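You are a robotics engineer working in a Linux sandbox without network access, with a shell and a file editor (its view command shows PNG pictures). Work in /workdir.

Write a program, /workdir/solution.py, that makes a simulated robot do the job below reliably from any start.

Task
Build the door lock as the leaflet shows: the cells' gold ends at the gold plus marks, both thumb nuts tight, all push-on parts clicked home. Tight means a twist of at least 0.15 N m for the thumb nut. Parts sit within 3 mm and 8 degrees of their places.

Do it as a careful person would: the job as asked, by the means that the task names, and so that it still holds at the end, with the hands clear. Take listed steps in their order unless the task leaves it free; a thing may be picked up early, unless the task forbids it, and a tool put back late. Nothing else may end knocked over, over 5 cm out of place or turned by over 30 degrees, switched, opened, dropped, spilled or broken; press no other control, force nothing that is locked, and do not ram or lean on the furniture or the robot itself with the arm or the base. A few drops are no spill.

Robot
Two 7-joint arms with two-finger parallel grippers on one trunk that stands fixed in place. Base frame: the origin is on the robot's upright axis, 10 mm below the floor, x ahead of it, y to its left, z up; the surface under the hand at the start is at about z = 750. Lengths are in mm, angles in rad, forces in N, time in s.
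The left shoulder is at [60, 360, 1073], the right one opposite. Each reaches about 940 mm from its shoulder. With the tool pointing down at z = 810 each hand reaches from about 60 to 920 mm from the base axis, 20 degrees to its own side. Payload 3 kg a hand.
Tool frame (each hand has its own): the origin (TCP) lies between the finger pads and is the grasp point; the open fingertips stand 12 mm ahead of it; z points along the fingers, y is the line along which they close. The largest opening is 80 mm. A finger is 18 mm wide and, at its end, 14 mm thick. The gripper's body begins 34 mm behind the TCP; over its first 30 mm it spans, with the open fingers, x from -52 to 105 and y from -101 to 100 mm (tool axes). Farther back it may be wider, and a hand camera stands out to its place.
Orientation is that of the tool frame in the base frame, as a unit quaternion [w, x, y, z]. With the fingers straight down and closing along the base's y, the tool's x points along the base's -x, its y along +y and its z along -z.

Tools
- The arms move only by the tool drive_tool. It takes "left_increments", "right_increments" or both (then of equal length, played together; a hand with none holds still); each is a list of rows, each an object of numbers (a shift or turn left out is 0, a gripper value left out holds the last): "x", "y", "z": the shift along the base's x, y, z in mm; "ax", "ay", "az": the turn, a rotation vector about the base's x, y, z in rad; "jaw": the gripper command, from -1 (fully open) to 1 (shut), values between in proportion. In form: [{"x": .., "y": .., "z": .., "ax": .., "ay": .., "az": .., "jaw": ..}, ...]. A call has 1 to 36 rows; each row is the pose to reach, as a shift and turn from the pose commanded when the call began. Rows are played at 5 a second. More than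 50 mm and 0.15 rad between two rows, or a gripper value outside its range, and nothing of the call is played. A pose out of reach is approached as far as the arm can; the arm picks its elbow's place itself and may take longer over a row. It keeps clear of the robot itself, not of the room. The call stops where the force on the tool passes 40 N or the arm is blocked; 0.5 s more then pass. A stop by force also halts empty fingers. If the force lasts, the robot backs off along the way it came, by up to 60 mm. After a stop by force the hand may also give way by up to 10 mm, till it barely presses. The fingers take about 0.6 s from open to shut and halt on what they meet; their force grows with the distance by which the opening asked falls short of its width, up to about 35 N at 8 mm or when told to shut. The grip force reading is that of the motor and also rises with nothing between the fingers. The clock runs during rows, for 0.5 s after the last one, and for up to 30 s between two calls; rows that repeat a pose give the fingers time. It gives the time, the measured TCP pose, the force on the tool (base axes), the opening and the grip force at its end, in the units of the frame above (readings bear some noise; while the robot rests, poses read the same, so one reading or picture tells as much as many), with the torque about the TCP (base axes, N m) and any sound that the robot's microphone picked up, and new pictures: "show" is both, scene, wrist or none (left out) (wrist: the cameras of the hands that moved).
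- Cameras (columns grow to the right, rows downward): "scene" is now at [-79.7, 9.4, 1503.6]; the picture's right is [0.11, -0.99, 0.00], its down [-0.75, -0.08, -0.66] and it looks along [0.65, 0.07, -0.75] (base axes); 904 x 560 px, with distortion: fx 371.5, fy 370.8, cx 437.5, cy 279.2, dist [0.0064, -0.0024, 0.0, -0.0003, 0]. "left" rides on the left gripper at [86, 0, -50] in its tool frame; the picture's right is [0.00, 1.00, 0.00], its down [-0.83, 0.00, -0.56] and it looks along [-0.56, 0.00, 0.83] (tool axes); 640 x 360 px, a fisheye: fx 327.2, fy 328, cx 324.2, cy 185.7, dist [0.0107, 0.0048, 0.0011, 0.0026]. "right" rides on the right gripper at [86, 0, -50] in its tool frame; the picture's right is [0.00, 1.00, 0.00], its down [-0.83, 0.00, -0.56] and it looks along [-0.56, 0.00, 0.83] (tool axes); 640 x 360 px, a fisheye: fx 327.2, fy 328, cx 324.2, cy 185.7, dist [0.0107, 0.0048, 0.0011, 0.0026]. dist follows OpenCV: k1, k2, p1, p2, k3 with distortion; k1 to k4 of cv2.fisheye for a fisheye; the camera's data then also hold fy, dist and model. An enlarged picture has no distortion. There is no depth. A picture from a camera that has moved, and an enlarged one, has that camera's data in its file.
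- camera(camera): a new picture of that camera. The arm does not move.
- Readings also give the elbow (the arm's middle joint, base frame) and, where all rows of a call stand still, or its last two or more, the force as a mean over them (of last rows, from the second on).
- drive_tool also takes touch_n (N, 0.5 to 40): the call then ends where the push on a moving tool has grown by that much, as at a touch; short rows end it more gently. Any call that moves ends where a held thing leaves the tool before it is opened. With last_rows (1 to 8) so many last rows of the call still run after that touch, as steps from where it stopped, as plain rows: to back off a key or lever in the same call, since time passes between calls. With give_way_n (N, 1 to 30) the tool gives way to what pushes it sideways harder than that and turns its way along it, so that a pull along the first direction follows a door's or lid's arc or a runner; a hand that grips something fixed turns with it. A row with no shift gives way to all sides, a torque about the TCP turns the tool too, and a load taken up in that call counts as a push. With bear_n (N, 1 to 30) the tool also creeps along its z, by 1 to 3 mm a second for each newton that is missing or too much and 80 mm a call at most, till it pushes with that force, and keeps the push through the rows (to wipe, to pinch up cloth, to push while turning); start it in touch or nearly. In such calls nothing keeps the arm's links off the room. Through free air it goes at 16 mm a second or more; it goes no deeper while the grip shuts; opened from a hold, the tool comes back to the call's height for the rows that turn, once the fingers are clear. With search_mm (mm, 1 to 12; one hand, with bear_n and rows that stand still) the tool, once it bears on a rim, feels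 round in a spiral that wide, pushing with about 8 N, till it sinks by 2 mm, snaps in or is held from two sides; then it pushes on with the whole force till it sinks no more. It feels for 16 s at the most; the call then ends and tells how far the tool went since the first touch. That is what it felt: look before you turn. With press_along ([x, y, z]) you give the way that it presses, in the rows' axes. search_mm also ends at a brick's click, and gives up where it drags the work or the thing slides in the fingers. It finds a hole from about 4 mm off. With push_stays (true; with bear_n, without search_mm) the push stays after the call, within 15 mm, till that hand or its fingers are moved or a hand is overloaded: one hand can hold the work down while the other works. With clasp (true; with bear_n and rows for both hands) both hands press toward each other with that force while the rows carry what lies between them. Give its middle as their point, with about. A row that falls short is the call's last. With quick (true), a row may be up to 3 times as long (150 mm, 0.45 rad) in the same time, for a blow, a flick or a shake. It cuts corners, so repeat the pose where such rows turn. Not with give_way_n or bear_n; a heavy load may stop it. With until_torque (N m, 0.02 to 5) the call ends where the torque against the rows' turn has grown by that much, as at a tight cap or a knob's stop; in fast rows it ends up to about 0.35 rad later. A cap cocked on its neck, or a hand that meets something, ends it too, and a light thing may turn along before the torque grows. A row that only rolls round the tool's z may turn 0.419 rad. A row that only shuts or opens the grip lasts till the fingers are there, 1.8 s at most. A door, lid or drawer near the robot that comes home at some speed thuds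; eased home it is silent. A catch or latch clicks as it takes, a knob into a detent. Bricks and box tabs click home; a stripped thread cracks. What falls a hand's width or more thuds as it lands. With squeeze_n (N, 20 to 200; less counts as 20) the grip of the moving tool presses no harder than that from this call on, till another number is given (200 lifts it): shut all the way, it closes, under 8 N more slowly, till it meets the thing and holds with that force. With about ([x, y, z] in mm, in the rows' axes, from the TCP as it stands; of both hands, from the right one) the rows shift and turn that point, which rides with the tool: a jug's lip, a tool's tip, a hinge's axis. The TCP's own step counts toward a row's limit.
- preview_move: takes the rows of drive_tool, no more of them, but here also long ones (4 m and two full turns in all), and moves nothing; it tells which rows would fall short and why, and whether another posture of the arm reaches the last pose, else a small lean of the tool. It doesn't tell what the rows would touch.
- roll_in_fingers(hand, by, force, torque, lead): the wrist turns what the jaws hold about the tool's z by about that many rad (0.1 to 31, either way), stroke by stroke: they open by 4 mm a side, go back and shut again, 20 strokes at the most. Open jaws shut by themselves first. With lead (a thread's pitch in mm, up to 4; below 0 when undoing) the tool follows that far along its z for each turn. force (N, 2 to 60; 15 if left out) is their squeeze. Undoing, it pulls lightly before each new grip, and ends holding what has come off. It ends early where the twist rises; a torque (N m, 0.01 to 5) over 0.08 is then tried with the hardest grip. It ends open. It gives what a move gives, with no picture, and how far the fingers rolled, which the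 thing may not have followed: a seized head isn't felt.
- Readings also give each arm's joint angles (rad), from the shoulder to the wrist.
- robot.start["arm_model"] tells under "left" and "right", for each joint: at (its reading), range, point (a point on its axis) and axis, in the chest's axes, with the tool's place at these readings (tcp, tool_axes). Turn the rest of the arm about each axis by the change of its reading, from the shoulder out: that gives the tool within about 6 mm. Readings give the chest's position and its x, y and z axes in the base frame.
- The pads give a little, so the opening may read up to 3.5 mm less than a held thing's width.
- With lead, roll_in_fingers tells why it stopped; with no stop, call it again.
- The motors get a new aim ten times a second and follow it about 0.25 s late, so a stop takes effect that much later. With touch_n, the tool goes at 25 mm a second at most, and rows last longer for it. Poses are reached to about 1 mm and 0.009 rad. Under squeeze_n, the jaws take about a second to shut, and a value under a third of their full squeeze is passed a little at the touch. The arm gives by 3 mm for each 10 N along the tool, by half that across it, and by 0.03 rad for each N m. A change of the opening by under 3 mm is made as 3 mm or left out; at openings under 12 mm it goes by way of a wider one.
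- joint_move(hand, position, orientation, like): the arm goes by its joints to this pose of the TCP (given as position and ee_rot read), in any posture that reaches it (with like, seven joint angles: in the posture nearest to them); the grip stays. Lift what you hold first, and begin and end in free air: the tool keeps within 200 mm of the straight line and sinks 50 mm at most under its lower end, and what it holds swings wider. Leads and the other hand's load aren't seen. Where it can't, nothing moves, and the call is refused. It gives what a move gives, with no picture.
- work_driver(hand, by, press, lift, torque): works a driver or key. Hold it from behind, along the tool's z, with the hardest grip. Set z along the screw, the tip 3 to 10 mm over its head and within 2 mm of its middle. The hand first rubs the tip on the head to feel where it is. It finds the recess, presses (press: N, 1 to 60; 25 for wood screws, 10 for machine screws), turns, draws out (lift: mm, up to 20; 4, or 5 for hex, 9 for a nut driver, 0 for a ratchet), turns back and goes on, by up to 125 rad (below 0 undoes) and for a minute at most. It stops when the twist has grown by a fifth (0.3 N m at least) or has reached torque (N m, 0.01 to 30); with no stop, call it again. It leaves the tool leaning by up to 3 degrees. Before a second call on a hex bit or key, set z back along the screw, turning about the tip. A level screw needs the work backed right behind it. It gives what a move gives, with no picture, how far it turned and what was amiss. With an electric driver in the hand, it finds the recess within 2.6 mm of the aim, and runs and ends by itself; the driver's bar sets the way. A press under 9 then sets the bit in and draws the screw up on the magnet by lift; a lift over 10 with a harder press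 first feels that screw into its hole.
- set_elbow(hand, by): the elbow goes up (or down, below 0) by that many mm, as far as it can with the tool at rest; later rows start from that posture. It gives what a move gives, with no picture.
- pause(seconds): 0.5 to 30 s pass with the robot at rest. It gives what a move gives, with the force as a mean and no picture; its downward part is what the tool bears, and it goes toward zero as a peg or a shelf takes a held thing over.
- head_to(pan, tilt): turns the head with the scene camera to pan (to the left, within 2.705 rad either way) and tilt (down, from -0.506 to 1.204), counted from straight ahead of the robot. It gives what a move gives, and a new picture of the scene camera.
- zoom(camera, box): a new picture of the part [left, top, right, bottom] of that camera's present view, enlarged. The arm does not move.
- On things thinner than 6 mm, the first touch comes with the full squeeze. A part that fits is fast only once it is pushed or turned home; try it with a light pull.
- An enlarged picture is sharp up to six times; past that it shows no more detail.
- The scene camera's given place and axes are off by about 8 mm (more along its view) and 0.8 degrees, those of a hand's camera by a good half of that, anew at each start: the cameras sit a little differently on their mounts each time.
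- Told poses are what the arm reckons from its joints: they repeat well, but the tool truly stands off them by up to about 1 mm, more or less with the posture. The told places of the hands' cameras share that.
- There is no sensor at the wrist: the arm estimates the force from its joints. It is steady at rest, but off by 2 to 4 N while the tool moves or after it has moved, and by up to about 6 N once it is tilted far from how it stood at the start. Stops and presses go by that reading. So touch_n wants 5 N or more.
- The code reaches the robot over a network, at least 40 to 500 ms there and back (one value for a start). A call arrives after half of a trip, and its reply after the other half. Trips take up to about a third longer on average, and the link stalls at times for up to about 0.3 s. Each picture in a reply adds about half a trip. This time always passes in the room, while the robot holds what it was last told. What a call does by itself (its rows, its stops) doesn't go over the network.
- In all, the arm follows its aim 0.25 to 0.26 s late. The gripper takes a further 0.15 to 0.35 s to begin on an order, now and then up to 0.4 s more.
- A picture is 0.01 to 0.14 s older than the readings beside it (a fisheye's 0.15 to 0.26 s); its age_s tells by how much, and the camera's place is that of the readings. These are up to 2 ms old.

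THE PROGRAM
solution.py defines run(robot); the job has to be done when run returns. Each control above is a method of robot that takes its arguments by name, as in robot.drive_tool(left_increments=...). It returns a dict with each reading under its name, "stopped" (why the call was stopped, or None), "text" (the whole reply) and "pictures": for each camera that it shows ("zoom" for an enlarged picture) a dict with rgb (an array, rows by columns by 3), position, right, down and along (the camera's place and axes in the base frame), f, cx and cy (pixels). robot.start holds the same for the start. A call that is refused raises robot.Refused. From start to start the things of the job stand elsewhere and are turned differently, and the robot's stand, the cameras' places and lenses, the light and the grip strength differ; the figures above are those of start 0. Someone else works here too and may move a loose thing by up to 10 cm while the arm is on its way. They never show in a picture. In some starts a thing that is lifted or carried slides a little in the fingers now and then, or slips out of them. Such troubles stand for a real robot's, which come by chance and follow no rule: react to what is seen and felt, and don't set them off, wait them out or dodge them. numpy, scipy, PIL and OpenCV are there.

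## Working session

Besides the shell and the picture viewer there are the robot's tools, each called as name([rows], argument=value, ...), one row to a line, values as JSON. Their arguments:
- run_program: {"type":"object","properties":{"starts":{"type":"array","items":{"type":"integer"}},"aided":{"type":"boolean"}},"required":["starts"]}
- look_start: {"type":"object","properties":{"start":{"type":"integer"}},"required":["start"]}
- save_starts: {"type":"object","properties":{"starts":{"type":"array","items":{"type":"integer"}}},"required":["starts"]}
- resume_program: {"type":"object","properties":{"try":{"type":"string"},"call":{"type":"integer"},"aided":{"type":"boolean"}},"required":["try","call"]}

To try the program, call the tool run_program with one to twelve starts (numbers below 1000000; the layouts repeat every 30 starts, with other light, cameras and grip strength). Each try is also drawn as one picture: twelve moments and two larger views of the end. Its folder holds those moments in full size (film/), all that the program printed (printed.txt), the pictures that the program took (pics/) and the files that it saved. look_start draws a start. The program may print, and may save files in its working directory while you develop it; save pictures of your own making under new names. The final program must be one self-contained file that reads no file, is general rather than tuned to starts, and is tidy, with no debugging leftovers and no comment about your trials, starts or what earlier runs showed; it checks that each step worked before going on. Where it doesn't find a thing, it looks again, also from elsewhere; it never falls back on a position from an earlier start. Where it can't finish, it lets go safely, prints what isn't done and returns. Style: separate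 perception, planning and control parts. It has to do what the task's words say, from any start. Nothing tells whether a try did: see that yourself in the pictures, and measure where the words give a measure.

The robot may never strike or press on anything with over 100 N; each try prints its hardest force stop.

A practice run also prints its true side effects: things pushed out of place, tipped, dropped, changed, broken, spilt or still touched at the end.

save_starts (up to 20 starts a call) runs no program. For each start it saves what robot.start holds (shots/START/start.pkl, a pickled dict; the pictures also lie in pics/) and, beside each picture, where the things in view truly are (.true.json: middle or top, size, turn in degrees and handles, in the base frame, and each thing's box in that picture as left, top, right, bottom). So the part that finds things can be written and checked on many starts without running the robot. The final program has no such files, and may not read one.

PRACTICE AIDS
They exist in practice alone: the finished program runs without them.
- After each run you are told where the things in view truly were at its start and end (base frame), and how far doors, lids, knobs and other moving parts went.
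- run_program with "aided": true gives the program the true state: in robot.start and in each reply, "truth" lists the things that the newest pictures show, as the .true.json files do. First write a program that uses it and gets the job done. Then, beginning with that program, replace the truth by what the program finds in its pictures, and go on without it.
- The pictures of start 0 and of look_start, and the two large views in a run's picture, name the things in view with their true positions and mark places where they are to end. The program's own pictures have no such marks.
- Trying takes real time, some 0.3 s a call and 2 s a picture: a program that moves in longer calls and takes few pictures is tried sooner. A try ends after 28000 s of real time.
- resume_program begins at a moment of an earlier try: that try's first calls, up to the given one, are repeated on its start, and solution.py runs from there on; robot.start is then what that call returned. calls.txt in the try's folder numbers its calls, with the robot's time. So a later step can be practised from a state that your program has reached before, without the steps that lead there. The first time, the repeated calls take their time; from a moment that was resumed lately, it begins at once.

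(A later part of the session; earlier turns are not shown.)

```bash
cd /workdir && cat src/e_survey.py src/f_calib.py src/f_search.py src/g_scene.py
```

```text
# Ranges of hue (degrees), saturation and brightness.
COLOURS = {"red": ((-25, 18), (0.45, 1), (0.25, 2)), "gold": ((14, 65), (0.36, 1), (0.2, 2)),
           "green": ((85, 178), (0.3, 1), (0.15, 2)), "blue": ((180, 250), (0.36, 1), (0.35, 2)),
           "black": ((-30, 330), (0, 0.45), (0, 0.42)), "grey": ((-30, 330), (0, 0.3), (0.25, 2)),
           "white": ((-30, 330), (0, 0.25), (0.72, 2))}


def has_colour(rgb, names):
    """Which of the pixels, 0 to 1 with white at 1, have one of the named colours."""
    hsv = cv2.cvtColor(np.float32(rgb).reshape(1, -1, 3), cv2.COLOR_RGB2HSV).reshape(rgb.shape)
    hsv[..., 0] = (hsv[..., 0] + 30) % 360 - 30
    ranges = [np.transpose(COLOURS[name]) for name in names]
    return np.any([np.all((hsv >= low) & (hsv <= high), axis=-1) for low, high in ranges], axis=0)


def colours_on(view, body, places):
    """The colours of those of the body's places that are in sight, with white at 1."""
    colours = view.colours(view.project(body.to_world(places))) / view.camera.white
    return colours[view.shows(body, places)]


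def colour_match(view, kind, body, unseen=0.0):
    """The share of the kind's patches that show their colour where the body is."""
    seen = {name: colours_on(view, body, places) for name, places in kind.patches.items()}
    return np.mean([np.mean(has_colour(colours, [name])) for name, colours in seen.items() if len(colours)] or unseen)


@dataclass(eq=False)
class Part:
    """A thing of a known kind, and how well its edges and colours were borne out when it was seen."""
    kind: Kind
    body: Body
    support: float = 1.0
    colour: float = 1.0

    @property
    def merit(self):
        return self.support + 0.7 * self.colour


def spot(view, kind, guesses, radius, spreads=(3, 3, 1, 0.002, 0.002, 0.1)):
    """The best sighting of the kind, turned about the upright, within radius of one of the guessed bodies."""
    size, period = guesses[0].radius, kind.repeat if guesses[0].is_upright else HALF_TURN
    view = view.around(guesses[0].middle, 1.1 * size + radius)
    grain = max(0.8, size / 35)
    count = int(period * size / (4 * grain)) + 1
    yaws = period * wrap(np.arange(count) / count, 1)
    ranked = search_level(view, [guess.turned(turn(Z * yaw)) for guess in guesses for yaw in yaws], radius, grain)[:12]
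    ranked.sort(key=lambda found: -found[0] - 0.3 * colour_match(view, kind, found[1]))
    fits = [fit_body([view], body, spreads) for _, body in ranked[:2]]
    return max((Part(kind, body, share, colour_match(view, kind, body)) for body, share in fits), key=lambda part: part.merit)


def stitch(pictures):
    """Joins enlarged pictures of one camera into one picture."""
    focal = pictures[0]["f"]
    spans = [(np.array([(0, 0), p["rgb"].shape[1::-1]]) - (p["cx"], p["cy"])) * focal / p["f"] for p in pictures]
    low, high = np.min(spans, axis=(0, 1)), np.max(spans, axis=(0, 1))
    size = tuple(int(length) for length in high - low)
    rgb = np.zeros((size[1], size[0], 3), np.uint8)
    for picture, span in zip(pictures, spans):
        matrix = np.c_[np.eye(2) * focal / picture["f"], span[0] - low]
        cv2.warpAffine(picture["rgb"], matrix, size, rgb, borderMode=cv2.BORDER_TRANSPARENT)
    return dict(pictures[0], rgb=rgb, cx=-low[0], cy=-low[1])


def regions(mask, least=30):
    """The pixels of each connected region of the mask, the largest first."""
    _, labels, stats, _ = cv2.connectedComponentsWithStats(mask.astype(np.uint8), connectivity=4)
    found = [np.argwhere(labels[top:top + height, left:left + width] == label)[:, ::-1] + (left, top)
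             for label, (left, top, width, height, area) in enumerate(stats) if label and area >= least]
    return sorted(found, key=len, reverse=True)


def hull_mask(pixels, shape):
    hull = cv2.convexHull(np.round(pixels).astype(np.int32))
    return cv2.fillConvexPoly(np.zeros(shape, np.uint8), hull, 1).astype(bool)


LEAFLET_LEAN = 0.46


class Survey:
    """The table as the head's camera shows it: where it is bare, and what lies on it."""
    SHRINK = 2

    def __init__(self, view, level):
        self.view, self.level = view, level
        rgb = cv2.GaussianBlur(view.rgb, (0, 0), 1.2)[::self.SHRINK, ::self.SHRINK].astype(np.float32)
        brightness = rgb.min(axis=2)
        view.camera.white = np.median(rgb[brightness >= np.percentile(brightness, 97)], axis=0)
        self.rgb = rgb / view.camera.white
        contrast = self._contrast(rgb)
        bare = np.linalg.norm(contrast, axis=2) < 1
        self.shadow = (contrast[..., 0] < 0) & (np.linalg.norm(contrast * (0.25, 0.6, 0.6), axis=2) < 1)
        rim = cv2.convexHull(regions(cv2.erode(bare.astype(np.uint8), np.ones((7, 7))))[0])[:, 0]
        self.table, self.table_rim = hull_mask(rim, bare.shape), self._on_table(rim)
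        self.unexplained = self.table & ~bare
        self.leaflet = self._leaflet()

    @staticmethod
    def _contrast(rgb):
        """How each pixel differs in brightness and tint from the table, whose tone changes slowly across the picture."""
        red, green, blue = np.log(rgb + 12).transpose(2, 0, 1)
        tone = np.dstack([(red + green + blue) / 0.66, (blue - red) / 0.1, (2 * green - red - blue) / 0.1])
        height, width = red.shape
        usual = np.median(tone[height // 3:height * 3 // 4, width // 3:width * 2 // 3], axis=(0, 1))
        for limit in (1.5, 1.2, 1.0):
            bare = np.linalg.norm(tone - usual, axis=2) < limit
            sums = cv2.resize(np.dstack([tone * bare[..., None], bare]), None, fx=0.125, fy=0.125, interpolation=cv2.INTER_AREA)
            sums = cv2.resize(cv2.GaussianBlur(sums, (0, 0), 4), (width, height))
            usual = sums[..., :3] / (sums[..., 3:] + 1e-6)
        return tone - usual

    def _on_table(self, pixels, height=0.0):
        return self.view.on_level(np.asarray(pixels) * self.SHRINK, self.level + height)

    def _leaflet(self):
        """The leaflet with the room behind it, leaning back from its lower edge, as a list of no or one body."""
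        papers = regions(self.unexplained & has_colour(self.rgb, ["white"]), least=1500)
        if not papers:
            return []
        columns = np.unique(papers[0][:, 0])
        rim = np.array([(column, papers[0][papers[0][:, 0] == column, 1].max()) for column in columns])
        half = len(rim) // 2
        slope = np.median((rim[-half:, 1] - rim[:half, 1]) / (rim[-half:, 0] - rim[:half, 0]))
        line = slope * columns + np.median(rim[:, 1] - slope * columns)
        ends = np.c_[columns, line + 3][np.abs(rim[:, 1] - line) < 2][[0, -1]]
        above = papers[0][papers[0][:, 1] < np.interp(papers[0][:, 0], columns, line)]
        self._explain(np.vstack([above, ends]))
        left, right = self._on_table(ends)
        wall = Shape().box(0, 150, -3, norm(left - right) + 3, 0, 340, show="").placed(pose(rotation=turn(Y * LEAFLET_LEAN)))
        return [Body(wall, flat_pose(*right, np.arctan2(right[0] - left[0], left[1] - right[1])))]

    def _explain(self, pixels):
        self.unexplained &= cv2.dilate(hull_mask(pixels, self.table.shape).astype(np.uint8), np.ones((5, 5))) == 0

    def _outline(self, body):
        return self.view.project(body.to_world(body.shape.outline(body.to_own(self.view.eye))[0])) / self.SHRINK

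    def _sightings(self, kind, tilt, scales):
        """The best sighting of the kind, so tilted, in each region that has its colours and is large enough."""
        mask = np.zeros(self.table.shape, np.uint8)
        mask[self.unexplained] = has_colour(self.rgb[self.unexplained], kind.patches)
        model = Body(kind.shape, pose(rotation=turn(Y * tilt)), np.mean(scales)).resting_on(0)
        spreads = (5, 5, 0.1, 0.002, 0.002, 0.1, 1e-4 + np.ptp(scales) / 3)
        for region in regions(cv2.morphologyEx(mask, cv2.MORPH_CLOSE, np.ones((3, 3)))):
            points = self._on_table(region, model.middle[2])
            guess = shifted(model.pose, (points.min(axis=0) + points.max(axis=0)) / 2 - model.middle)
            outline = np.float32(self._outline(model.at(guess)))
            colours = self.rgb[region[:, 1], region[:, 0]]
            if len(region) < 0.3 * cv2.contourArea(cv2.convexHull(outline)):
                continue
            if not all(has_colour(colours, [name]).any() for name in kind.patches):
                continue
            surplus = cv2.minEnclosingCircle(np.float32(region))[1] - cv2.minEnclosingCircle(outline)[1]
            radius = abs(surplus) * self.SHRINK * self.view.pixel_size(guess[:3, 3]) + 8
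            yield spot(self.view, kind, [Body(kind.shape, guess, scale) for scale in scales], radius, spreads)

    def find(self, kinds, scales):
        """A part of each of the kinds that shows, upright or lying; a kind may be listed several times."""
        wanted, found = list(kinds), []
        sightings = [part for kind in dict.fromkeys(kinds) for tilt in kind.postures for part in self._sightings(kind, tilt, scales)]
        for part in sorted(sightings, key=lambda part: -part.merit):
            outline = self._outline(part.body)
            free = np.mean(self.unexplained[hull_mask(outline, self.table.shape)])
            if part.kind in wanted and part.merit > 0.9 and free > 0.5:
                wanted.remove(part.kind)
                found.append(part)
                self._explain(outline)
        return found

    def clutter(self, height=14):
        """A box round each thing that is still unexplained."""
        boxes, mask = [], np.uint8(self.unexplained & ~self.shadow)
        for region in regions(cv2.morphologyEx(mask, cv2.MORPH_OPEN, np.ones((5, 5))), 60):
            (x, y), (length, width), angle = cv2.minAreaRect(np.float32(self._on_table(region, height / 3)[:, :2]))
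            shape = Shape().box(-length / 2, length / 2, -width / 2, width / 2, 0, height, show="")
            boxes.append(Body(shape, flat_pose(x, y, self.level, np.radians(angle))))
        return boxes


def lock_on(view, body, radius):
    """The edge matches of a body whose place in the view is only roughly known, or None."""
    middle = body.to_world(view.edges_of(body)[1].mean(axis=0))
    toward = view.eye - middle
    guesses = [body.at(shifted(body.pose, toward * share)) for share in np.arange(-0.1, 0.101, 0.02)]
    grain = norm(toward) / 120
    frame = pose(middle, view.pose[:3, :3])
    fits = [fit_body([view], guess, (grain, grain, 3 * grain, 0.01, 0.01, 0.012), frame)
            for _, guess in search_level(view, guesses, radius, grain, frame[:3, 2])[:3]]
    best, share = max(fits, key=lambda fit: fit[1])
    return match_edges(view, best, 0.3) if share > 0.55 else None


MOUNT_SPREADS = np.array((5, 5, 8, 0.008, 0.008, 0.008))
POSTURE_SPREADS = (0.4, 0.4, 0.4, 0.002, 0.002, 0.002)


def fit_mount(on_fingers, fingers, on_case, case):
    """How a hand's camera truly sits, from matches on its own fingers and on the case. Returns that and the case."""
    def case_at(values):
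        return Body(case.shape, nudged(case.pose, values[6:12]), case.scale * (1 + values[12]))

    def misses_at(values):
        postures = values[13:].reshape(-1, 6)
        body = case_at(values)
        return np.concatenate([m.misses(fingers, nudged(m.view.told, values)) for m in on_fingers] +
                              [m.misses(body, nudged(nudged(m.view.told, values), posture))
                               for m, posture in zip(on_case, postures)])

    spreads = np.r_[MOUNT_SPREADS, 30, 30, 15, 0.001, 0.001, 0.05, 0.03, POSTURE_SPREADS * len(on_case)]
    values = np.zeros(len(spreads))
    weights = np.concatenate([matches.weights for matches in on_fingers + on_case])
    for reach in (100, 30, 3, 1, 0.5, 0.5):
        values = robust_step(misses_at, weights, reach, values, spreads)
    return values[:6], case_at(values)


def fit_head_mount(view, seen, case):
    """How the head's camera truly sits, from where it saw the case and where that is known to be."""
    matches, values = match_edges(view, seen, 1.0), np.zeros(6)
    for reach in (100, 30, 3, 1, 1):
        values = robust_step(lambda error: matches.misses(case, nudged(view.told, error)),
                             0.1 * matches.weights, reach, values, 1.7 * MOUNT_SPREADS)
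    return values


def grey_of(view, case):
    """The colour of the case's floor, by which one camera's white is carried over to another."""
    return np.median(colours_on(view, case, CASE.patches["grey"]), axis=0)


def plus_ends(views, case):
    """For each cell's row, whether its gold plus mark is toward the case's +y (1) or -y (-1)."""
    def gold(x, end):
        places = np.add(grid(range(-6, 7), range(-5, 6), FLOOR), (x, CELL_MIDDLE + end * MARK_OFFSET, 0))
        return np.sum(has_colour(np.vstack([np.zeros(3), *(colours_on(view, case, places) for view in views)]), ["gold"]))

    return [1 if gold(x, 1) > gold(x, -1) else -1 for x in CELL_ROWS]


def foot_first(view, sensor):
    """The lying sensor, turned so that its foot is at the end where a view from the side shows the chamfer's crease."""
    axis = sensor.pose[:3, 2]
    side = unit(np.cross(Z, axis)) * np.sign(np.cross(Z, axis) @ (view.eye - sensor.middle))
    flank = SENSOR_RADIUS * np.array([Z * np.cos(angle) + side * np.sin(angle) for angle in np.linspace(0, 0.73, 9)])

    def crease(end):
        along = end * (SENSOR_LENGTH / 2 - SENSOR_CHAMFER + np.arange(-0.9, 0.7, 0.1))
        places = sensor.middle + sensor.scale * (flank[:, None] + np.outer(along, axis))
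        profile = np.log(view.colours(view.project(places)).sum(axis=(0, 2)))
        fall = profile[:-3] - profile[3:]
        return np.max(fall[3:-3] - np.maximum(fall[:-6], fall[6:]))

    return sensor if crease(-1) > crease(1) else sensor.flipped()


def orientations(kind, step):
    """Rotations, about step apart, that cover all the ways in which a part of the kind can lie."""
    def round_about(angle, length):
        return stations(0, length + 1e-6, step)[:-1] * angle / (length + 1e-6)

    pitches, spins = stations(0, np.pi / 2, step), (0, HALF_TURN)
    if kind is not CELL:
        pitches, spins = np.r_[pitches, np.pi / 2 + pitches[1:]], round_about(kind.repeat, 0.6 if kind.teeth else kind.repeat)
    return [Rotation.from_euler("ZYZ", (yaw, pitch, spin)).as_matrix()
            for pitch in pitches for yaw in round_about(FULL_TURN, FULL_TURN * np.sin(pitch)) for spin in spins]


class Hunt:
    """The search, in views from several sides, for a part that may lie any way up among the known bodies."""
    RADIUS, HEIGHT = 45, 48

    def __init__(self, views, lost, known, level):
        self.views, self.kind, self.last, self.known, self.level = views, lost.kind, lost.body, known, level
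        self.grain = max(1.0, lost.body.radius / 16)

    def _scan(self, middle, radius, heights, grain, step):
        """Tries the part in every orientation at every place near middle. Returns the best of each, the best first."""
        span = stations(-radius, radius, 0.8 * grain)
        places = np.array(list(product(middle[0] + span, middle[1] + span, stations(*heights, 1.2 * grain))))
        lookups, tint, found = [], 0, []
        for view in self.views:
            shifts, pixel_size = view.project(places) - view.project(middle), view.pixel_size(middle)
            edge_map = EdgeMap(view, grain / pixel_size, np.abs(shifts).max())
            for body in self.known:
                edge_map.discount(body)
            lookups.append((edge_map, *(np.round(shifts / edge_map.shrink).astype(int) + edge_map.reach).T))
            coloured = np.float32(has_colour(view.smooth / view.camera.white, self.kind.patches))
            u, v = np.clip(view.project(places), 0, view.size - 1).astype(int).T
            tint += cv2.GaussianBlur(coloured, (0, 0), 0.25 * self.last.radius / pixel_size)[v, u]
        for rotation in orientations(self.kind, step):
            body = self.last.at(pose(rotation=rotation))
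            body = body.at(shifted(body.pose, middle - body.middle))
            scores = 0.2 * tint + sum(edge_map.scores(body)[v, u] for edge_map, u, v in lookups)
            scores[places[:, 2] - middle[2] + body.bottom < self.level - 2 * grain] = 0
            found.append((scores.max(), body.at(shifted(body.pose, places[scores.argmax()] - middle))))
        return [body for _, body in sorted(found, key=lambda pair: -pair[0])]

    @staticmethod
    def _distinct(bodies, count, apart):
        kept = []
        for body in bodies:
            if len(kept) < count and all(apart(body, other) for other in kept):
                kept.append(body)
        return kept

    def _examine(self, guess):
        """Fits the guess. Returns how much speaks for it, and the part."""
        views = [view.behind(*self.known) for view in self.views]
        body, _ = fit_body(views, guess, (self.grain,) * 3 + (0.12,) * 3, pose(guess.middle))
        body, share = fit_body(views, body, (0.5,) * 3 + (0.03,) * 3, pose(body.middle))
        inside = body.middle + 0.7 * (body.skin[::9] - body.middle)
        tinted = np.mean([has_colour(view.colours(view.project(inside)) / view.camera.white, self.kind.patches) for view in views])
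        colour = (tinted + np.mean([colour_match(view, self.kind, body, unseen=tinted) for view in views])) / 2
        in_sight = np.mean([len(view.edges_of(body)[0]) for view in views]) / len(body.shape.edges)
        overlap = -min(body.bottom - self.level, -1.5, *(other.distance(body.skin[::3]) for other in self.known)) - 1.5
        unturned = body.pose[:3, 2] @ self.last.pose[:3, 2]
        evidence = 2 * in_sight * (share - 0.5) + 0.5 * colour - 0.1 * overlap + 0.02 * unturned
        return evidence, Part(self.kind, body, share - 0.1 * overlap, colour)

    def near(self, point):
        """The part, if it lies near the point, or None."""
        rough = self._scan(point, self.RADIUS, (self.level, self.level + self.HEIGHT), 2 * self.grain, 0.53)
        tried, doubt = [], 5 * self.grain
        for place in self._distinct(rough, 3, lambda a, b: norm(a.middle - b.middle) > 1.5 * doubt):
            fine = self._scan(place.middle, doubt, place.middle[2] + np.array([-doubt, doubt]), self.grain, 0.32)
            tried += map(self._examine, self._distinct(fine, 3, lambda a, b: norm(offset(a.pose, b.pose)[3:]) > 0.7))
        if self.kind is not CELL:
            best = max(tried, key=lambda pair: pair[0])[1].body
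            tried += [self._examine(best.flipped(k * np.pi / 2)) for k in (1, 2, 3)]
        part = max(tried, key=lambda pair: pair[0])[1]
        return part if part.support > 0.55 and part.colour > 0.5 else None

class Scene:
    """What is known of the table: the lock as far as it is built, the loose parts, and all else that stands there."""

    def __init__(self):
        self.level, self.scale = 750.0, None
        self.lock = None
        self.seats, self.filled = [], {}        # filled holds the yaw in the case of each seated part
        self.loose, self.clutter, self.leaflet = [], [], []
        self.held = None
        self.stray = None                       # a part that may have fallen, as it was last seen
        self.table_rim = np.array(grid((300, 900), (-600, 600), self.level))

    def lock_kind(self):
        """The case together with the parts in it."""
        members, patches = [], {}
        placed = [(seat.kind, flat_pose(*seat.place[:3], yaw)) for seat, yaw in self.filled.items()]
        for kind, frame in [(CASE, np.eye(4))] + placed:
            members.append(kind.shape.placed(frame))
            for name in CASE.patches:
                patches.setdefault(name, []).extend(apply(frame, np.reshape(kind.patches.get(name, []), (-1, 3))))
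        return replace(CASE, shape=Group(members), patches=patches)

    def _remodel(self):
        self.lock.kind = self.lock_kind()
        self.lock.body = replace(self.lock.body, shape=self.lock.kind.shape)

    def fill(self, seat, part, yaw):
        self.filled[seat], self.stray = yaw, None
        self.loose.remove(part)
        self._remodel()

    def empty(self, seat):
        """Counts the seat's part as a stray one. If it should have clicked, it may be upside down."""
        body = self.seated(seat)
        self.stray = Part(seat.kind, body.flipped() if seat.fit == SNAP else body)
        del self.filled[seat]
        self._remodel()

    def adopt(self, seat):
        """Counts the stray part as seated if it lies in the seat."""
        miss = offset(seat.pose_in(self.lock.body), self.stray.body.pose)
        askew = wrap(miss[5], seat.kind.symmetry) if seat.kind.symmetry else 0.0
        high = miss[2] > (2 if seat.fit == LOOSE else seat.entry)
        if self.stray.body.is_upright and norm(miss[:2]) < 2 and abs(askew) < 0.06 and not high:
            self.fill(seat, self.stray, offset(self.lock.body.pose, self.stray.body.pose)[5] - askew)

    def follow_lock(self, view, point):
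        """Notes where exactly the lock is, by a view of it round the point. Returns whether it showed."""
        frame, lock = pose(point), self.lock.body
        lock = lock.at(flat_pose(*lock.position[:2], self.level, yaw_of(lock.pose)))
        guesses = [lock.at(nudged(frame, np.r_[0, 0, 0, Z * yaw]) @ inverse(frame) @ lock.pose) for yaw in np.arange(-5, 6) * 0.02]
        fits = [fit_body([view], guess, (1.5, 1.5, 0.7, 0.003, 0.003, 0.015), frame)
                for guess in (lock, search_level(view, guesses, 10)[0][1])]
        body, share = fits[1] if fits[1][1] > fits[0][1] + 0.01 else fits[0]
        if share > 0.5:
            lock = body.at(flat_pose(*body.position, yaw_of(body.pose)))
            self.lock.body = lock.at(shifted(lock.pose, point - lock.to_world(body.to_own(point))))
        return share > 0.5

    def seated(self, seat):
        """The body of the part that fills the seat."""
        lock = self.lock.body
        place = flat_pose(*np.multiply(seat.place[:3], lock.scale), self.filled[seat])
        return Body(seat.kind.shape, lock.pose @ place, lock.scale)

    def neighbours(self, seat):
        """The bodies of the lock other than the seat's own part."""
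        return [replace(self.lock.body, shape=CASE.shape)] + [self.seated(other) for other in self.filled if other is not seat]

    def take_in(self, view):
        """Finds everything anew in a view of the whole table."""
        survey = Survey(view, self.level)
        scales = [self.scale] if self.scale else (0.92, 0.96, 1, 1.04, 1.08)
        locks = survey.find([self.lock_kind()], scales)
        wanted = [seat.kind for seat in self.seats if seat not in self.filled]
        covers = [kind for kind in wanted if kind in (GEAR_COVER, CELL_COVER)]
        self.loose = survey.find(covers, scales) + survey.find([kind for kind in wanted if kind not in covers], scales)
        self.clutter, self.leaflet, self.table_rim = survey.clutter(), survey.leaflet, survey.table_rim
        self.lock = locks[0] if locks else self.lock

    def parts_for(self, seat):
        """The parts that can fill the seat. A stray one has to be dealt with before all others."""
        parts = [part for part in self.loose if part.kind is seat.kind]
        return [self.stray] if self.stray else sorted(parts, key=lambda part: -part.merit)

    def doubles(self):
        """The loose parts of which one may be the stray one: those of its kind, unless one of these is missing."""
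        parts = [part for part in self.loose if part.kind is self.stray.kind]
        return parts if len(parts) == sum(seat.kind is self.stray.kind for seat in self.seats if seat not in self.filled) else []

    def hideouts(self):
        """The places to look for the stray part, the likeliest first."""
        last = self.stray.body.middle
        on_table = [part.body.middle for part in self.doubles()] or [body.middle for body in self.clutter]
        in_lock = self.lock.body.to_world(grid((-70, 0, 70), (-28, 28), 0))
        places = []
        for place in sorted([*on_table, *in_lock, last], key=lambda point: norm(point - last)):
            if all(norm((place - other)[:2]) > 25 for other in places):
                places.append(np.r_[place[:2], self.level + 15])
        return places

    def found(self, part):
        """Notes where the stray part is."""
        if self.doubles():
            self.loose.remove(min(self.doubles(), key=lambda double: norm(double.body.middle - part.body.middle)))
        if part.body.is_upright:
            part.body = part.body.levelled()
        self.loose.append(part)
        self.stray = part

    def bodies(self, but=None):
        """What stands on the table."""
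        return [part.body for part in [self.lock] + self.loose if part not in (None, but, self.held)] + self.clutter + self.leaflet

    def around(self, part):
        """The bodies that a hand at the part has to mind; what the part rests on is below the fingers."""
        outline = part.body.skin[::5]
        return [body for body in self.bodies() if body not in self.clutter or body.distance(outline) > 5]
```

```bash
cd /workdir && cat src/h_reach.py
```

```text
# =====================================================================================
# Planning
# =====================================================================================

class Reach:
    """The tool poses that an arm can take, and paths that keep within them."""
    UPPER_ARM, FOREARM, WRIST_OFFSET, HAND_LENGTH = 326.6, 392.8, 88.0, 207.0
    FOREARM_BEND = 0.211        # between the forearm's axis and the line from the elbow to the wrist
    EASY_DISTANCE = 560.0       # of the hand from the shoulder, seen from above
    TWIST_RANGE = 2.72          # of the last joint, either way from its middle

    def __init__(self, side):
        self.shoulder = np.array([60.0, 360.0 * side, 1073.0])
        self.middle_twist = -0.785 * side

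    def coordinates(self, tool):
        """Distance and azimuth from the shoulder, height, twist of the last joint, and lean sideways and inward."""
        x, y, _ = tool[:3, 3] - self.shoulder
        azimuth = np.arctan2(y, x)
        twist = wrap(heading_of(tool) - azimuth - self.middle_twist)
        return np.r_[np.hypot(x, y), azimuth, tool[2, 3], twist, turn(-Z * azimuth) @ lean_of(tool)]

    def tool_at(self, coordinates):
        distance, azimuth, height, twist = coordinates[:4]
        x, y, _ = self.shoulder + distance * direction(azimuth)
        return tool_pose((x, y, height), azimuth + self.middle_twist + twist, turn(Z * azimuth) @ coordinates[4:])

    def azimuth(self, point):
        return np.arctan2(point[1] - self.shoulder[1], point[0] - self.shoulder[0])

    def twisted(self, point, twist):
        """The upright tool at the point, with the last joint so far from its middle."""
        return tool_pose(point, self.azimuth(point) + self.middle_twist + twist)

    def path(self, start, end, step=40.0):
        """Poses from start to end, swinging round the shoulder."""
        first, last = self.coordinates(start), self.coordinates(end)
        change = last - first
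        length = norm([change[0], change[1] * max(first[0], last[0]), change[2]])
        angle = abs(change[1] + change[3]) + norm(change[4:])
        count = int(max(length / step, angle / 0.14) - 0.001) + 1
        return [self.tool_at(first + change * (k + 1) / count) for k in range(count)]

    def distance(self, points):
        return np.linalg.norm((points - self.shoulder)[..., :2], axis=-1)

    def spans(self, points, spare=0.0):
        """Which of these points on the table the upright hand gets to."""
        return np.abs(self.distance(points) - self.EASY_DISTANCE) < 220 - spare

    def allows(self, tool, spare=0.0):
        axis = tool[:3, 2]
        flange = tool[:3, 3] - self.HAND_LENGTH * axis - self.shoulder
        wrist = flange - self.WRIST_OFFSET * unit(flange - (flange @ axis) * axis)
        stretch = norm(wrist)
        if not 235 + spare < stretch < 717 - spare:
            return False
        fold = np.arccos((self.FOREARM ** 2 + stretch ** 2 - self.UPPER_ARM ** 2) / (2 * self.FOREARM * stretch))
        wrist_bend = np.arccos(wrist @ axis / stretch) - fold - self.FOREARM_BEND
        twist, sideways = np.abs(self.coordinates(tool)[3:5])
        return min(wrist_bend + 0.5, 1.95 - wrist_bend, 0.62 - sideways, self.TWIST_RANGE - twist - 0.8 * sideways) > spare / 100


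@lru_cache
def hand_points(opening):
    """Points on the hand's surface, in the tool's frame."""
    points = []
    for z in (FINGERTIP, 8, 3, -3, -10, -18, -26):
        thickness, half_width = 14.2 + 0.27 * (FINGERTIP - z), 8.8 + 0.04 * (FINGERTIP - z)
        ys = opening / 2 + np.linspace(0, thickness, 6)
        points += grid(np.linspace(-half_width, half_width, 7), np.r_[ys, -ys], z)
    for x0, x1, half_width, zs in ((-32, 32, 101, (-34, -70, -105)), (40, 105, 25, (-36, -80)),
                                   (-52, -40, 30, (-58, -100)), (-55, 55, 55, (-130, -260))):
        for z in zs:
            points += grid(np.linspace(x0, x1, 6), np.linspace(-half_width, half_width, half_width // 6), z)
    return np.array(points)


class Floorplan:
    """The table from above: how far each place is from the nearest thing or edge, and how high things stand near it."""
    PITCH, CORNER, SIZE = 4.0, (100, -800), (400, 230)

    def __init__(self, table_rim, bodies):
        free, heights = hull_mask(self._cells(table_rim), self.SIZE), np.full(self.SIZE, table_rim[0, 2], np.float32)
        for body in bodies:
            covered = hull_mask(self._cells(body.corners), self.SIZE)
            free &= ~covered
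            heights[covered] = np.maximum(heights[covered], body.corners[:, 2].max())
        self.room = cv2.distanceTransform(np.pad(np.uint8(free)[1:-1, 1:-1], 1), cv2.DIST_L2, 5) * self.PITCH
        self.heights = cv2.dilate(heights, np.ones((9, 9)))

    def _cells(self, points):
        return (points[..., :2] - self.CORNER) / self.PITCH

    def _read(self, layer, points):
        cells = np.clip(np.round(self._cells(points)).astype(int), 0, np.subtract(self.SIZE[::-1], 1))
        return layer[cells[..., 1], cells[..., 0]]

    def room_at(self, points):
        return self._read(self.room, points)

    def gap_under(self, points):
        return np.min(points[:, 2] - self._read(self.heights, points))


TAKING_GAPS, LEAVING_GAP = (14, 6), 6       # by how much the fingers are wider than the part
HOVER = 55                                  # the height from which a hand looks at what it is to take
LEANS = (0, 0.25, -0.25, 0.45, -0.44, 0.7, 0.94)


@dataclass(eq=False)
class Grip:
    pose: np.ndarray        # of the tool, in the part's frame
    width: float            # 0 where the shut fingertips only bear on the part
    weakness: float = 0.0
    gap: float = 0.0

    @property
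    def opening(self):
        return min(self.width + self.gap, 80)

    def variants(self):
        return [replace(self, weakness=self.weakness + 1.9 * k, gap=gap) for k, gap in enumerate(TAKING_GAPS)]


def grips_of(part, leans=(0.0,)):
    """The usual ways to take an upright part, the hand leaning by these angles about the line along which it closes."""
    kind, scale, grips = part.kind, part.body.scale, []
    count = 24 if kind.width == kind.length else 4
    for hold, k, lean, rise in product(kind.holds, range(count), leans, kind.rises):
        width = (kind.length if k % 2 else kind.width) * scale
        height = (kind.tips + rise) * scale + 5 * np.cos(lean) + PAD_HALF_WIDTH * abs(np.sin(lean))
        pivot = tool_pose((*np.multiply(hold, scale), height), FULL_TURN * k / count)
        if width:
            grips += Grip(nudged(pivot, np.r_[0, 0, 0, Y * lean]) @ pose(Z * (5 - FINGERTIP)), width, 0.9 * rise).variants()
    return grips


def closing_lines(body):
    """The nearly level directions along which two opposite faces of the body can be pressed."""
    axes = (body.pose @ body.shape.frame)[:3, :3].T
    if not body.shape.boxes:
        level = unit(np.cross(axes[2], Z + 1e-3 * X))
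        axes = [axes[2], *(turn(axes[2] * angle) @ level for angle in np.arange(12) * HALF_TURN / 12)]
    return [way * axis for axis in axes for way in (1, -1) if abs(axis[2]) < 0.6]


def pinch(skin, x, z):
    """How pads at x and z close on these points, all in the tool's axes: their middle, width and hold. None if they slip."""
    between = skin[(np.abs(skin[:, 0] - x) < PAD_HALF_WIDTH) & (skin[:, 2] < z + FINGERTIP)] - (x, 0, z)
    if len(between) < 8:
        return None
    low, high = between[:, 1].min(), between[:, 1].max()
    first, second = (between[np.abs(between[:, 1] - side) < 0.2].mean(axis=0) for side in (low, high))
    across, _, along = (first + second) / 2
    hold = min(PAD_HALF_WIDTH - abs(across), FINGERTIP - along, along + 5)
    if 6 < high - low < 76 and hold > 1.2 and norm((first - second)[::2]) < 2.5:
        return (low + high) / 2, high - low, hold - 0.05 * abs(x + across)


def pinches(body, level):
    """The ways to take a body, however it lies, that keep the hand off the table."""
    grips, points = [], body.skin - body.middle
    for line, lean in product(closing_lines(body), LEANS):
        down = unit(line * line[2] - Z)
        rotation = np.c_[np.cross(line, down), line, down] @ turn(Y * lean)
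        skin, hand = points @ rotation, np.min(hand_points(20) @ rotation[2])
        for x in stations(skin[:, 0].min(), skin[:, 0].max(), max(2.0, body.radius / 12)):
            column = skin[np.abs(skin[:, 0] - x) < PAD_HALF_WIDTH]
            for z in column[:, 2].min() - FINGERTIP + np.arange(3, 22, 1.5):
                if (body.middle + rotation @ (x, 0, z))[2] + hand > level + 0.8 and (closed := pinch(column, x, z)):
                    y, width, hold = closed
                    tool = pose(body.middle + rotation @ (x, y, z), rotation)
                    grips += Grip(inverse(body.pose) @ tool, width, 10 / max(hold, 0.5) + 4 * abs(line[2])).variants()
    return grips


def ways_to_right(body, grip):
    """How the body in this grip can be set on the table with the hand leaning otherwise, as (cost, rotation) pairs."""
    for lean in LEANS:
        tool = pose(rotation=DOWN @ turn(Y * lean))
        resting = body.at(tool @ inverse(grip.pose))
        tilt, tilt_before = tilt_of(resting.pose), tilt_of(body.pose)
        if tilt < max(0.25, tilt_before - 1.35):
            gap = np.min(hand_points(20) @ tool[2, :3]) - resting.bottom
            if gap > 0.3:
                yield 12 * tilt + 2 / (gap + 0.5), resting.pose[:3, :3] @ body.pose[:3, :3].T


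def touches(body, way, heading):
    """The ways to bear on the body's top with the shut fingertips, so as to draw it along way."""
    skin = body.skin
    for ahead, lean, twist in product((0, 25, 45), (0, 0.25, 0.45, 0.7), (0, HALF_TURN, 1.2, -1.2, 2.3, -2.3)):
        point = body.middle + ahead * way
        near = np.linalg.norm((skin - point)[:, :2], axis=1)
        if near.min() < 3:
            tool = tool_pose(point, heading + twist, lean * direction(heading - np.pi / 2)) @ pose(-Z * FINGERTIP)
            drop = apply(tool, hand_points(0))[:, 2].min() - skin[near < 12, 2].max()
            yield Grip(inverse(body.pose) @ shifted(tool, Z * (2 - drop)), 0.0, 4 * lean * abs(np.sin(twist)) - ahead / 50)


@dataclass
class Move:
    """One arm takes a part with one grip to a goal: its seat, or else a place on the table."""
    reach: Reach
    part: Part
    grip: Grip
    goal: np.ndarray
    cost: float
    seat: Seat = None


def cheapest(moves, among=None):
    return min(islice(filter(None, moves), among), key=lambda move: move.cost, default=None)


class Planner:
    def __init__(self, scene, reaches):
        self.scene, self.reaches = scene, reaches
        self.strains = {}

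    def clearances(self, tool, opening, bodies):
        points = apply(tool, hand_points(round(opening)))
        near = [body for body in bodies if norm((body.middle - tool[:3, 3])[:2]) < body.radius + 220]
        return np.array([min(points[:, 2].min() - self.scene.level + 1, FAR)] + [body.distance(points) for body in near])

    def strain(self, reach, tool, opening, bodies):
        """How awkward a pose of the hand is: infinite where the arm falls short or the hand would hit something."""
        key = reach, round(opening), len(bodies), np.round(tool * 100).astype(int).tobytes()
        if key not in self.strains:
            self.strains[key] = np.inf
            if reach.allows(tool, spare=5) and (gaps := self.clearances(tool, opening, bodies)).min() > 0.3:
                distance, _, _, twist, *lean = reach.coordinates(tool)
                self.strains[key] = (np.sum(4 / (gaps + 0.5) - 4 / (gaps.max() + 0.5)) + (twist / 3) ** 4 + 2 * norm(lean) +
                                     ((distance - reach.EASY_DISTANCE) / 300) ** 2 + (not reach.allows(tool, spare=20)))
        return self.strains[key]

    def takes(self, part, grips):
        """The easiest few of the arms and grips with which the part can be taken, as (cost, reach, grip)."""
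        here, found = self.scene.around(part), []
        for reach in self.reaches:
            for _, alike in groupby(sorted(grips, key=lambda grip: grip.weakness), lambda grip: round(grip.weakness)):
                costs = [(grip.weakness + self.strain(reach, part.body.pose @ grip.pose, grip.opening, here), reach, grip)
                         for grip in alike]
                found += sorted((take for take in costs if take[0] < np.inf), key=lambda take: take[0])[:8]
                if sum(take[1] is reach for take in found) >= 24:
                    break
        return found

    def best_move(self, part, takes, goals, seat=None):
        """The easiest move of the part by one of the takes to one of the goals, or None."""
        there, moves = self.scene.bodies(but=part), []
        for (taking, reach, grip), goal in product(takes, goals):
            leaving = self.strain(reach, goal @ grip.pose, min(grip.opening, grip.width + LEAVING_GAP), there)
            if leaving < np.inf:
                roll = reach.coordinates(goal @ grip.pose)[3] - reach.coordinates(part.body.pose @ grip.pose)[3]
                moves.append(Move(reach, part, grip, goal, taking + leaving + 0.1 * abs(roll), seat))
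        return cheapest(moves)

    def places(self, part, body, room):
        """Poses for the part's body, tilted as it is, on the bare table. Near ones with that much room come first."""
        floorplan = Floorplan(self.scene.table_rim, self.scene.bodies(but=part))
        footing = np.r_[body.middle[:2], body.bottom]
        points = np.array(grid(range(280, 760, 20), range(-600, 601, 20), self.scene.level))
        points = points[np.any([reach.spans(points, 40) for reach in self.reaches], axis=0)]
        yaws, footprint = wrap(np.arange(12) * FULL_TURN / 12), body.lattice() - footing
        rooms = np.array([floorplan.room_at(points[:, None] + footprint @ turn(Z * yaw).T).min(axis=1) for yaw in yaws])
        costs = np.linalg.norm(points - footing, axis=1) + body.radius * np.abs(yaws)[:, None]
        costs += 12 * np.maximum(room - rooms, 0)
        ranked = [(k, i) for k, i in zip(*np.unravel_index(costs.argsort(axis=None), costs.shape)) if rooms[k, i] > room / 3]
        return [flat_pose(*points[i], yaws[k]) @ shifted(body.pose, -footing) for k, i in ranked]

    def some_places(self, part, body, count):
        """A selection of the places that thins out toward the worse ones."""
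        places = self.places(part, body, 60)
        return [places[i] for i in np.unique(np.linspace(0, 1, count, endpoint=False) ** 2.5 * len(places) // 1).astype(int)[:len(places)]]

    def seating_move(self, part, seat):
        repeat = seat.kind.repeat or FULL_TURN / 24
        place = seat.pose_in(self.scene.lock.body)
        goals = [place @ flat_pose(0, 0, seat.short, k * repeat) for k in range(round(FULL_TURN / repeat))]
        return self.best_move(part, self.takes(part, grips_of(part)), goals, seat)

    def righting_move(self, part):
        """A move that sets a tilted part on the table upright, or else about a quarter turn nearer to that."""
        def move_for(cost, rotation, grip):
            if takes := self.takes(part, [replace(grip, weakness=cost)]):
                places = self.some_places(part, part.body.turned(rotation), 600)
                return cheapest((self.best_move(part, takes, [place]) for place in places), among=30)

        ways = [(cost + grip.weakness, rotation, grip)
                for grip in pinches(part.body, self.scene.level) for cost, rotation in ways_to_right(part.body, grip)]
        return cheapest((move_for(*way) for way in sorted(ways, key=lambda way: way[0])), among=3)

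    def ways_to_take(self, part):
        usual = self.takes(part, grips_of(part, LEANS[:-1])) if part.body.is_upright else []
        return usual if usual or part is self.scene.lock else self.takes(part, pinches(part.body, self.scene.level))

    def table_move(self, part, places):
        """A move of the part to the first of the places that it can be taken to, or None."""
        if takes := self.ways_to_take(part):
            return cheapest((self.best_move(part, takes, [place]) for place in islice(places, 200)), among=1)

    def supposing(self, part, place, plan):
        """What plan gives for the part if it were at the place."""
        body, part.body = part.body, part.body.at(place)
        outcome, part.body = plan(part), body
        return outcome

    def dragging_move(self, part):
        """A move that draws a part which cannot be gripped to where it can."""
        body, others = part.body, [body for body in self.scene.around(part) if body is not part.body]
        heading = min(self.reaches, key=lambda reach: reach.distance(body.middle)).azimuth(body.middle)
        skin = body.skin[::5]
        for length, angle in product((70, 35, 15), (0, 0.6, -0.6, 1.2, -1.2, 2, -2, HALF_TURN)):
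            way = -direction(heading + angle)
            swept = np.vstack([skin + way * part_way for part_way in stations(0, length, 4)])
            if all(other.distance(swept) > min(other.distance(skin) - 0.5, 4) for other in others):
                goal = shifted(body.pose, way * length)
                move = self.best_move(part, self.takes(part, list(touches(body, way, heading))), [goal])
                if move and self.supposing(part, goal, self.ways_to_take):
                    return move

    def next_move(self, part, seat):
        """The move that takes the part to its seat, or else a step nearer to that."""
        def direct(part):
            return self.seating_move(part, seat) if part.body.is_upright else self.righting_move(part)

        def detour():
            takes = self.ways_to_take(part)
            places = self.some_places(part, part.body, 200 if part.body.is_upright else 30)
            moves = filter(None, (self.best_move(part, takes, [place]) for place in places))
            return next((move for move in moves if self.supposing(part, move.goal, direct)), None)

        return direct(part) or detour() or self.dragging_move(part)

    def lock_move(self):
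        """A move of the lock to where both arms can work on it, or failing that one of them; None if it is there."""
        lock = self.scene.lock
        for enough in (all, any):
            def suits(place, spare=20):
                seats = lock.body.at(place).to_world([seat.place[:3] for seat in self.scene.seats])
                sweep = (seats[:, None] + ring(100 + spare, 20, 16)).reshape(-1, 3)
                return (enough(reach.spans(seats, spare).all() for reach in self.reaches) and
                        all(wall.distance(sweep) >= FAR for wall in self.scene.leaflet))

            if suits(lock.body.pose, spare=0):
                return None
            if move := self.table_move(lock, filter(suits, self.places(lock, lock.body, 45))):
                return move

    def aside(self, reach, part, held, grip):
        """The tool's pose at a place on the table where the part can be put down as it is held, or None."""
        tools = (place @ grip.pose for place in self.some_places(part, held, 600))
        return next((tool for tool in tools if self.strain(reach, shifted(tool, Z * 3), grip.opening, self.scene.bodies()) < np.inf), None)

    def pose_over(self, point):
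        """The arm that gets its shut fingertips to the point most easily, and the pose for that."""
        options = [(reach, reach.twisted(point + Z * (FINGERTIP + 1), twist)) for reach in self.reaches for twist in np.arange(-6, 7) / 4]
        return min(options, key=lambda option: self.strain(*option, 0, self.scene.bodies()))

    def viewpoint(self, reach, point, height, headings=None):
        """The easiest pose from which the hand looks at the point from that height, with its strain."""
        azimuth = reach.azimuth(point)
        headings = azimuth + np.array([0, -0.8, 0.8]) if headings is None else headings
        tools = [tool_pose(point, heading, lean * direction(azimuth - np.pi / 2)) @ pose((0.675 * height - 52, 0, -height))
                 for heading in headings for lean in (0, 0.2, 0.4, 0.6)]
        return min(((self.strain(reach, tool, 80, self.scene.bodies()), tool) for tool in tools), key=lambda pair: pair[0])

    def views_round(self, point, height):
        """An arm, and up to three poses from which its hand looks at the point from different sides."""
        options = {}
        for reach in self.reaches:
            middle = reach.azimuth(point) + reach.middle_twist
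            options[reach] = [self.viewpoint(reach, point, height, middle + side + np.array([0, -0.5, 0.5])) for side in (-1.9, 0, 1.9)]
        reach = min(options, key=lambda reach: sum(min(strain, 20) for strain, _ in options[reach]))
        return reach, [tool for strain, tool in options[reach] if strain < np.inf]

    def route(self, reach, start, end, margin, step, load=()):
        """Poses from above start to above end. Hand and load keep off the leaflet, and by margin above all else."""
        floorplan = Floorplan(self.scene.table_rim, [body for body in self.scene.bodies() if body not in self.scene.leaflet])
        options, outline = [], np.vstack([hand_points(50), *load])
        for limit in (1000, 740, 680, 620, 560, 500):
            drawn_in = [reach.tool_at(np.r_[min(where[0], limit), where[1:]]) for where in map(reach.coordinates, (start, end))]
            track = [tool for a, b in zip([start, *drawn_in], [*drawn_in, end]) for tool in reach.path(a, b, step)]
            lifts = np.array([margin - floorplan.gap_under(apply(tool, outline)) for tool in track])
            slope = 0.8 * step * np.abs(np.subtract.outer(range(len(track)), range(len(track))))
            track = [shifted(tool, Z * lift) for tool, lift in zip(track, np.max(lifts - slope, axis=1, initial=0))]
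            faults = sum((not reach.allows(tool)) + 5 * np.sum(FAR - self.clearances(tool, 80, self.scene.leaflet)[1:])
                         for tool in track)
            options.append((faults, track))
            if not faults:
                break
        return min(options, key=lambda option: option[0])[1]
```

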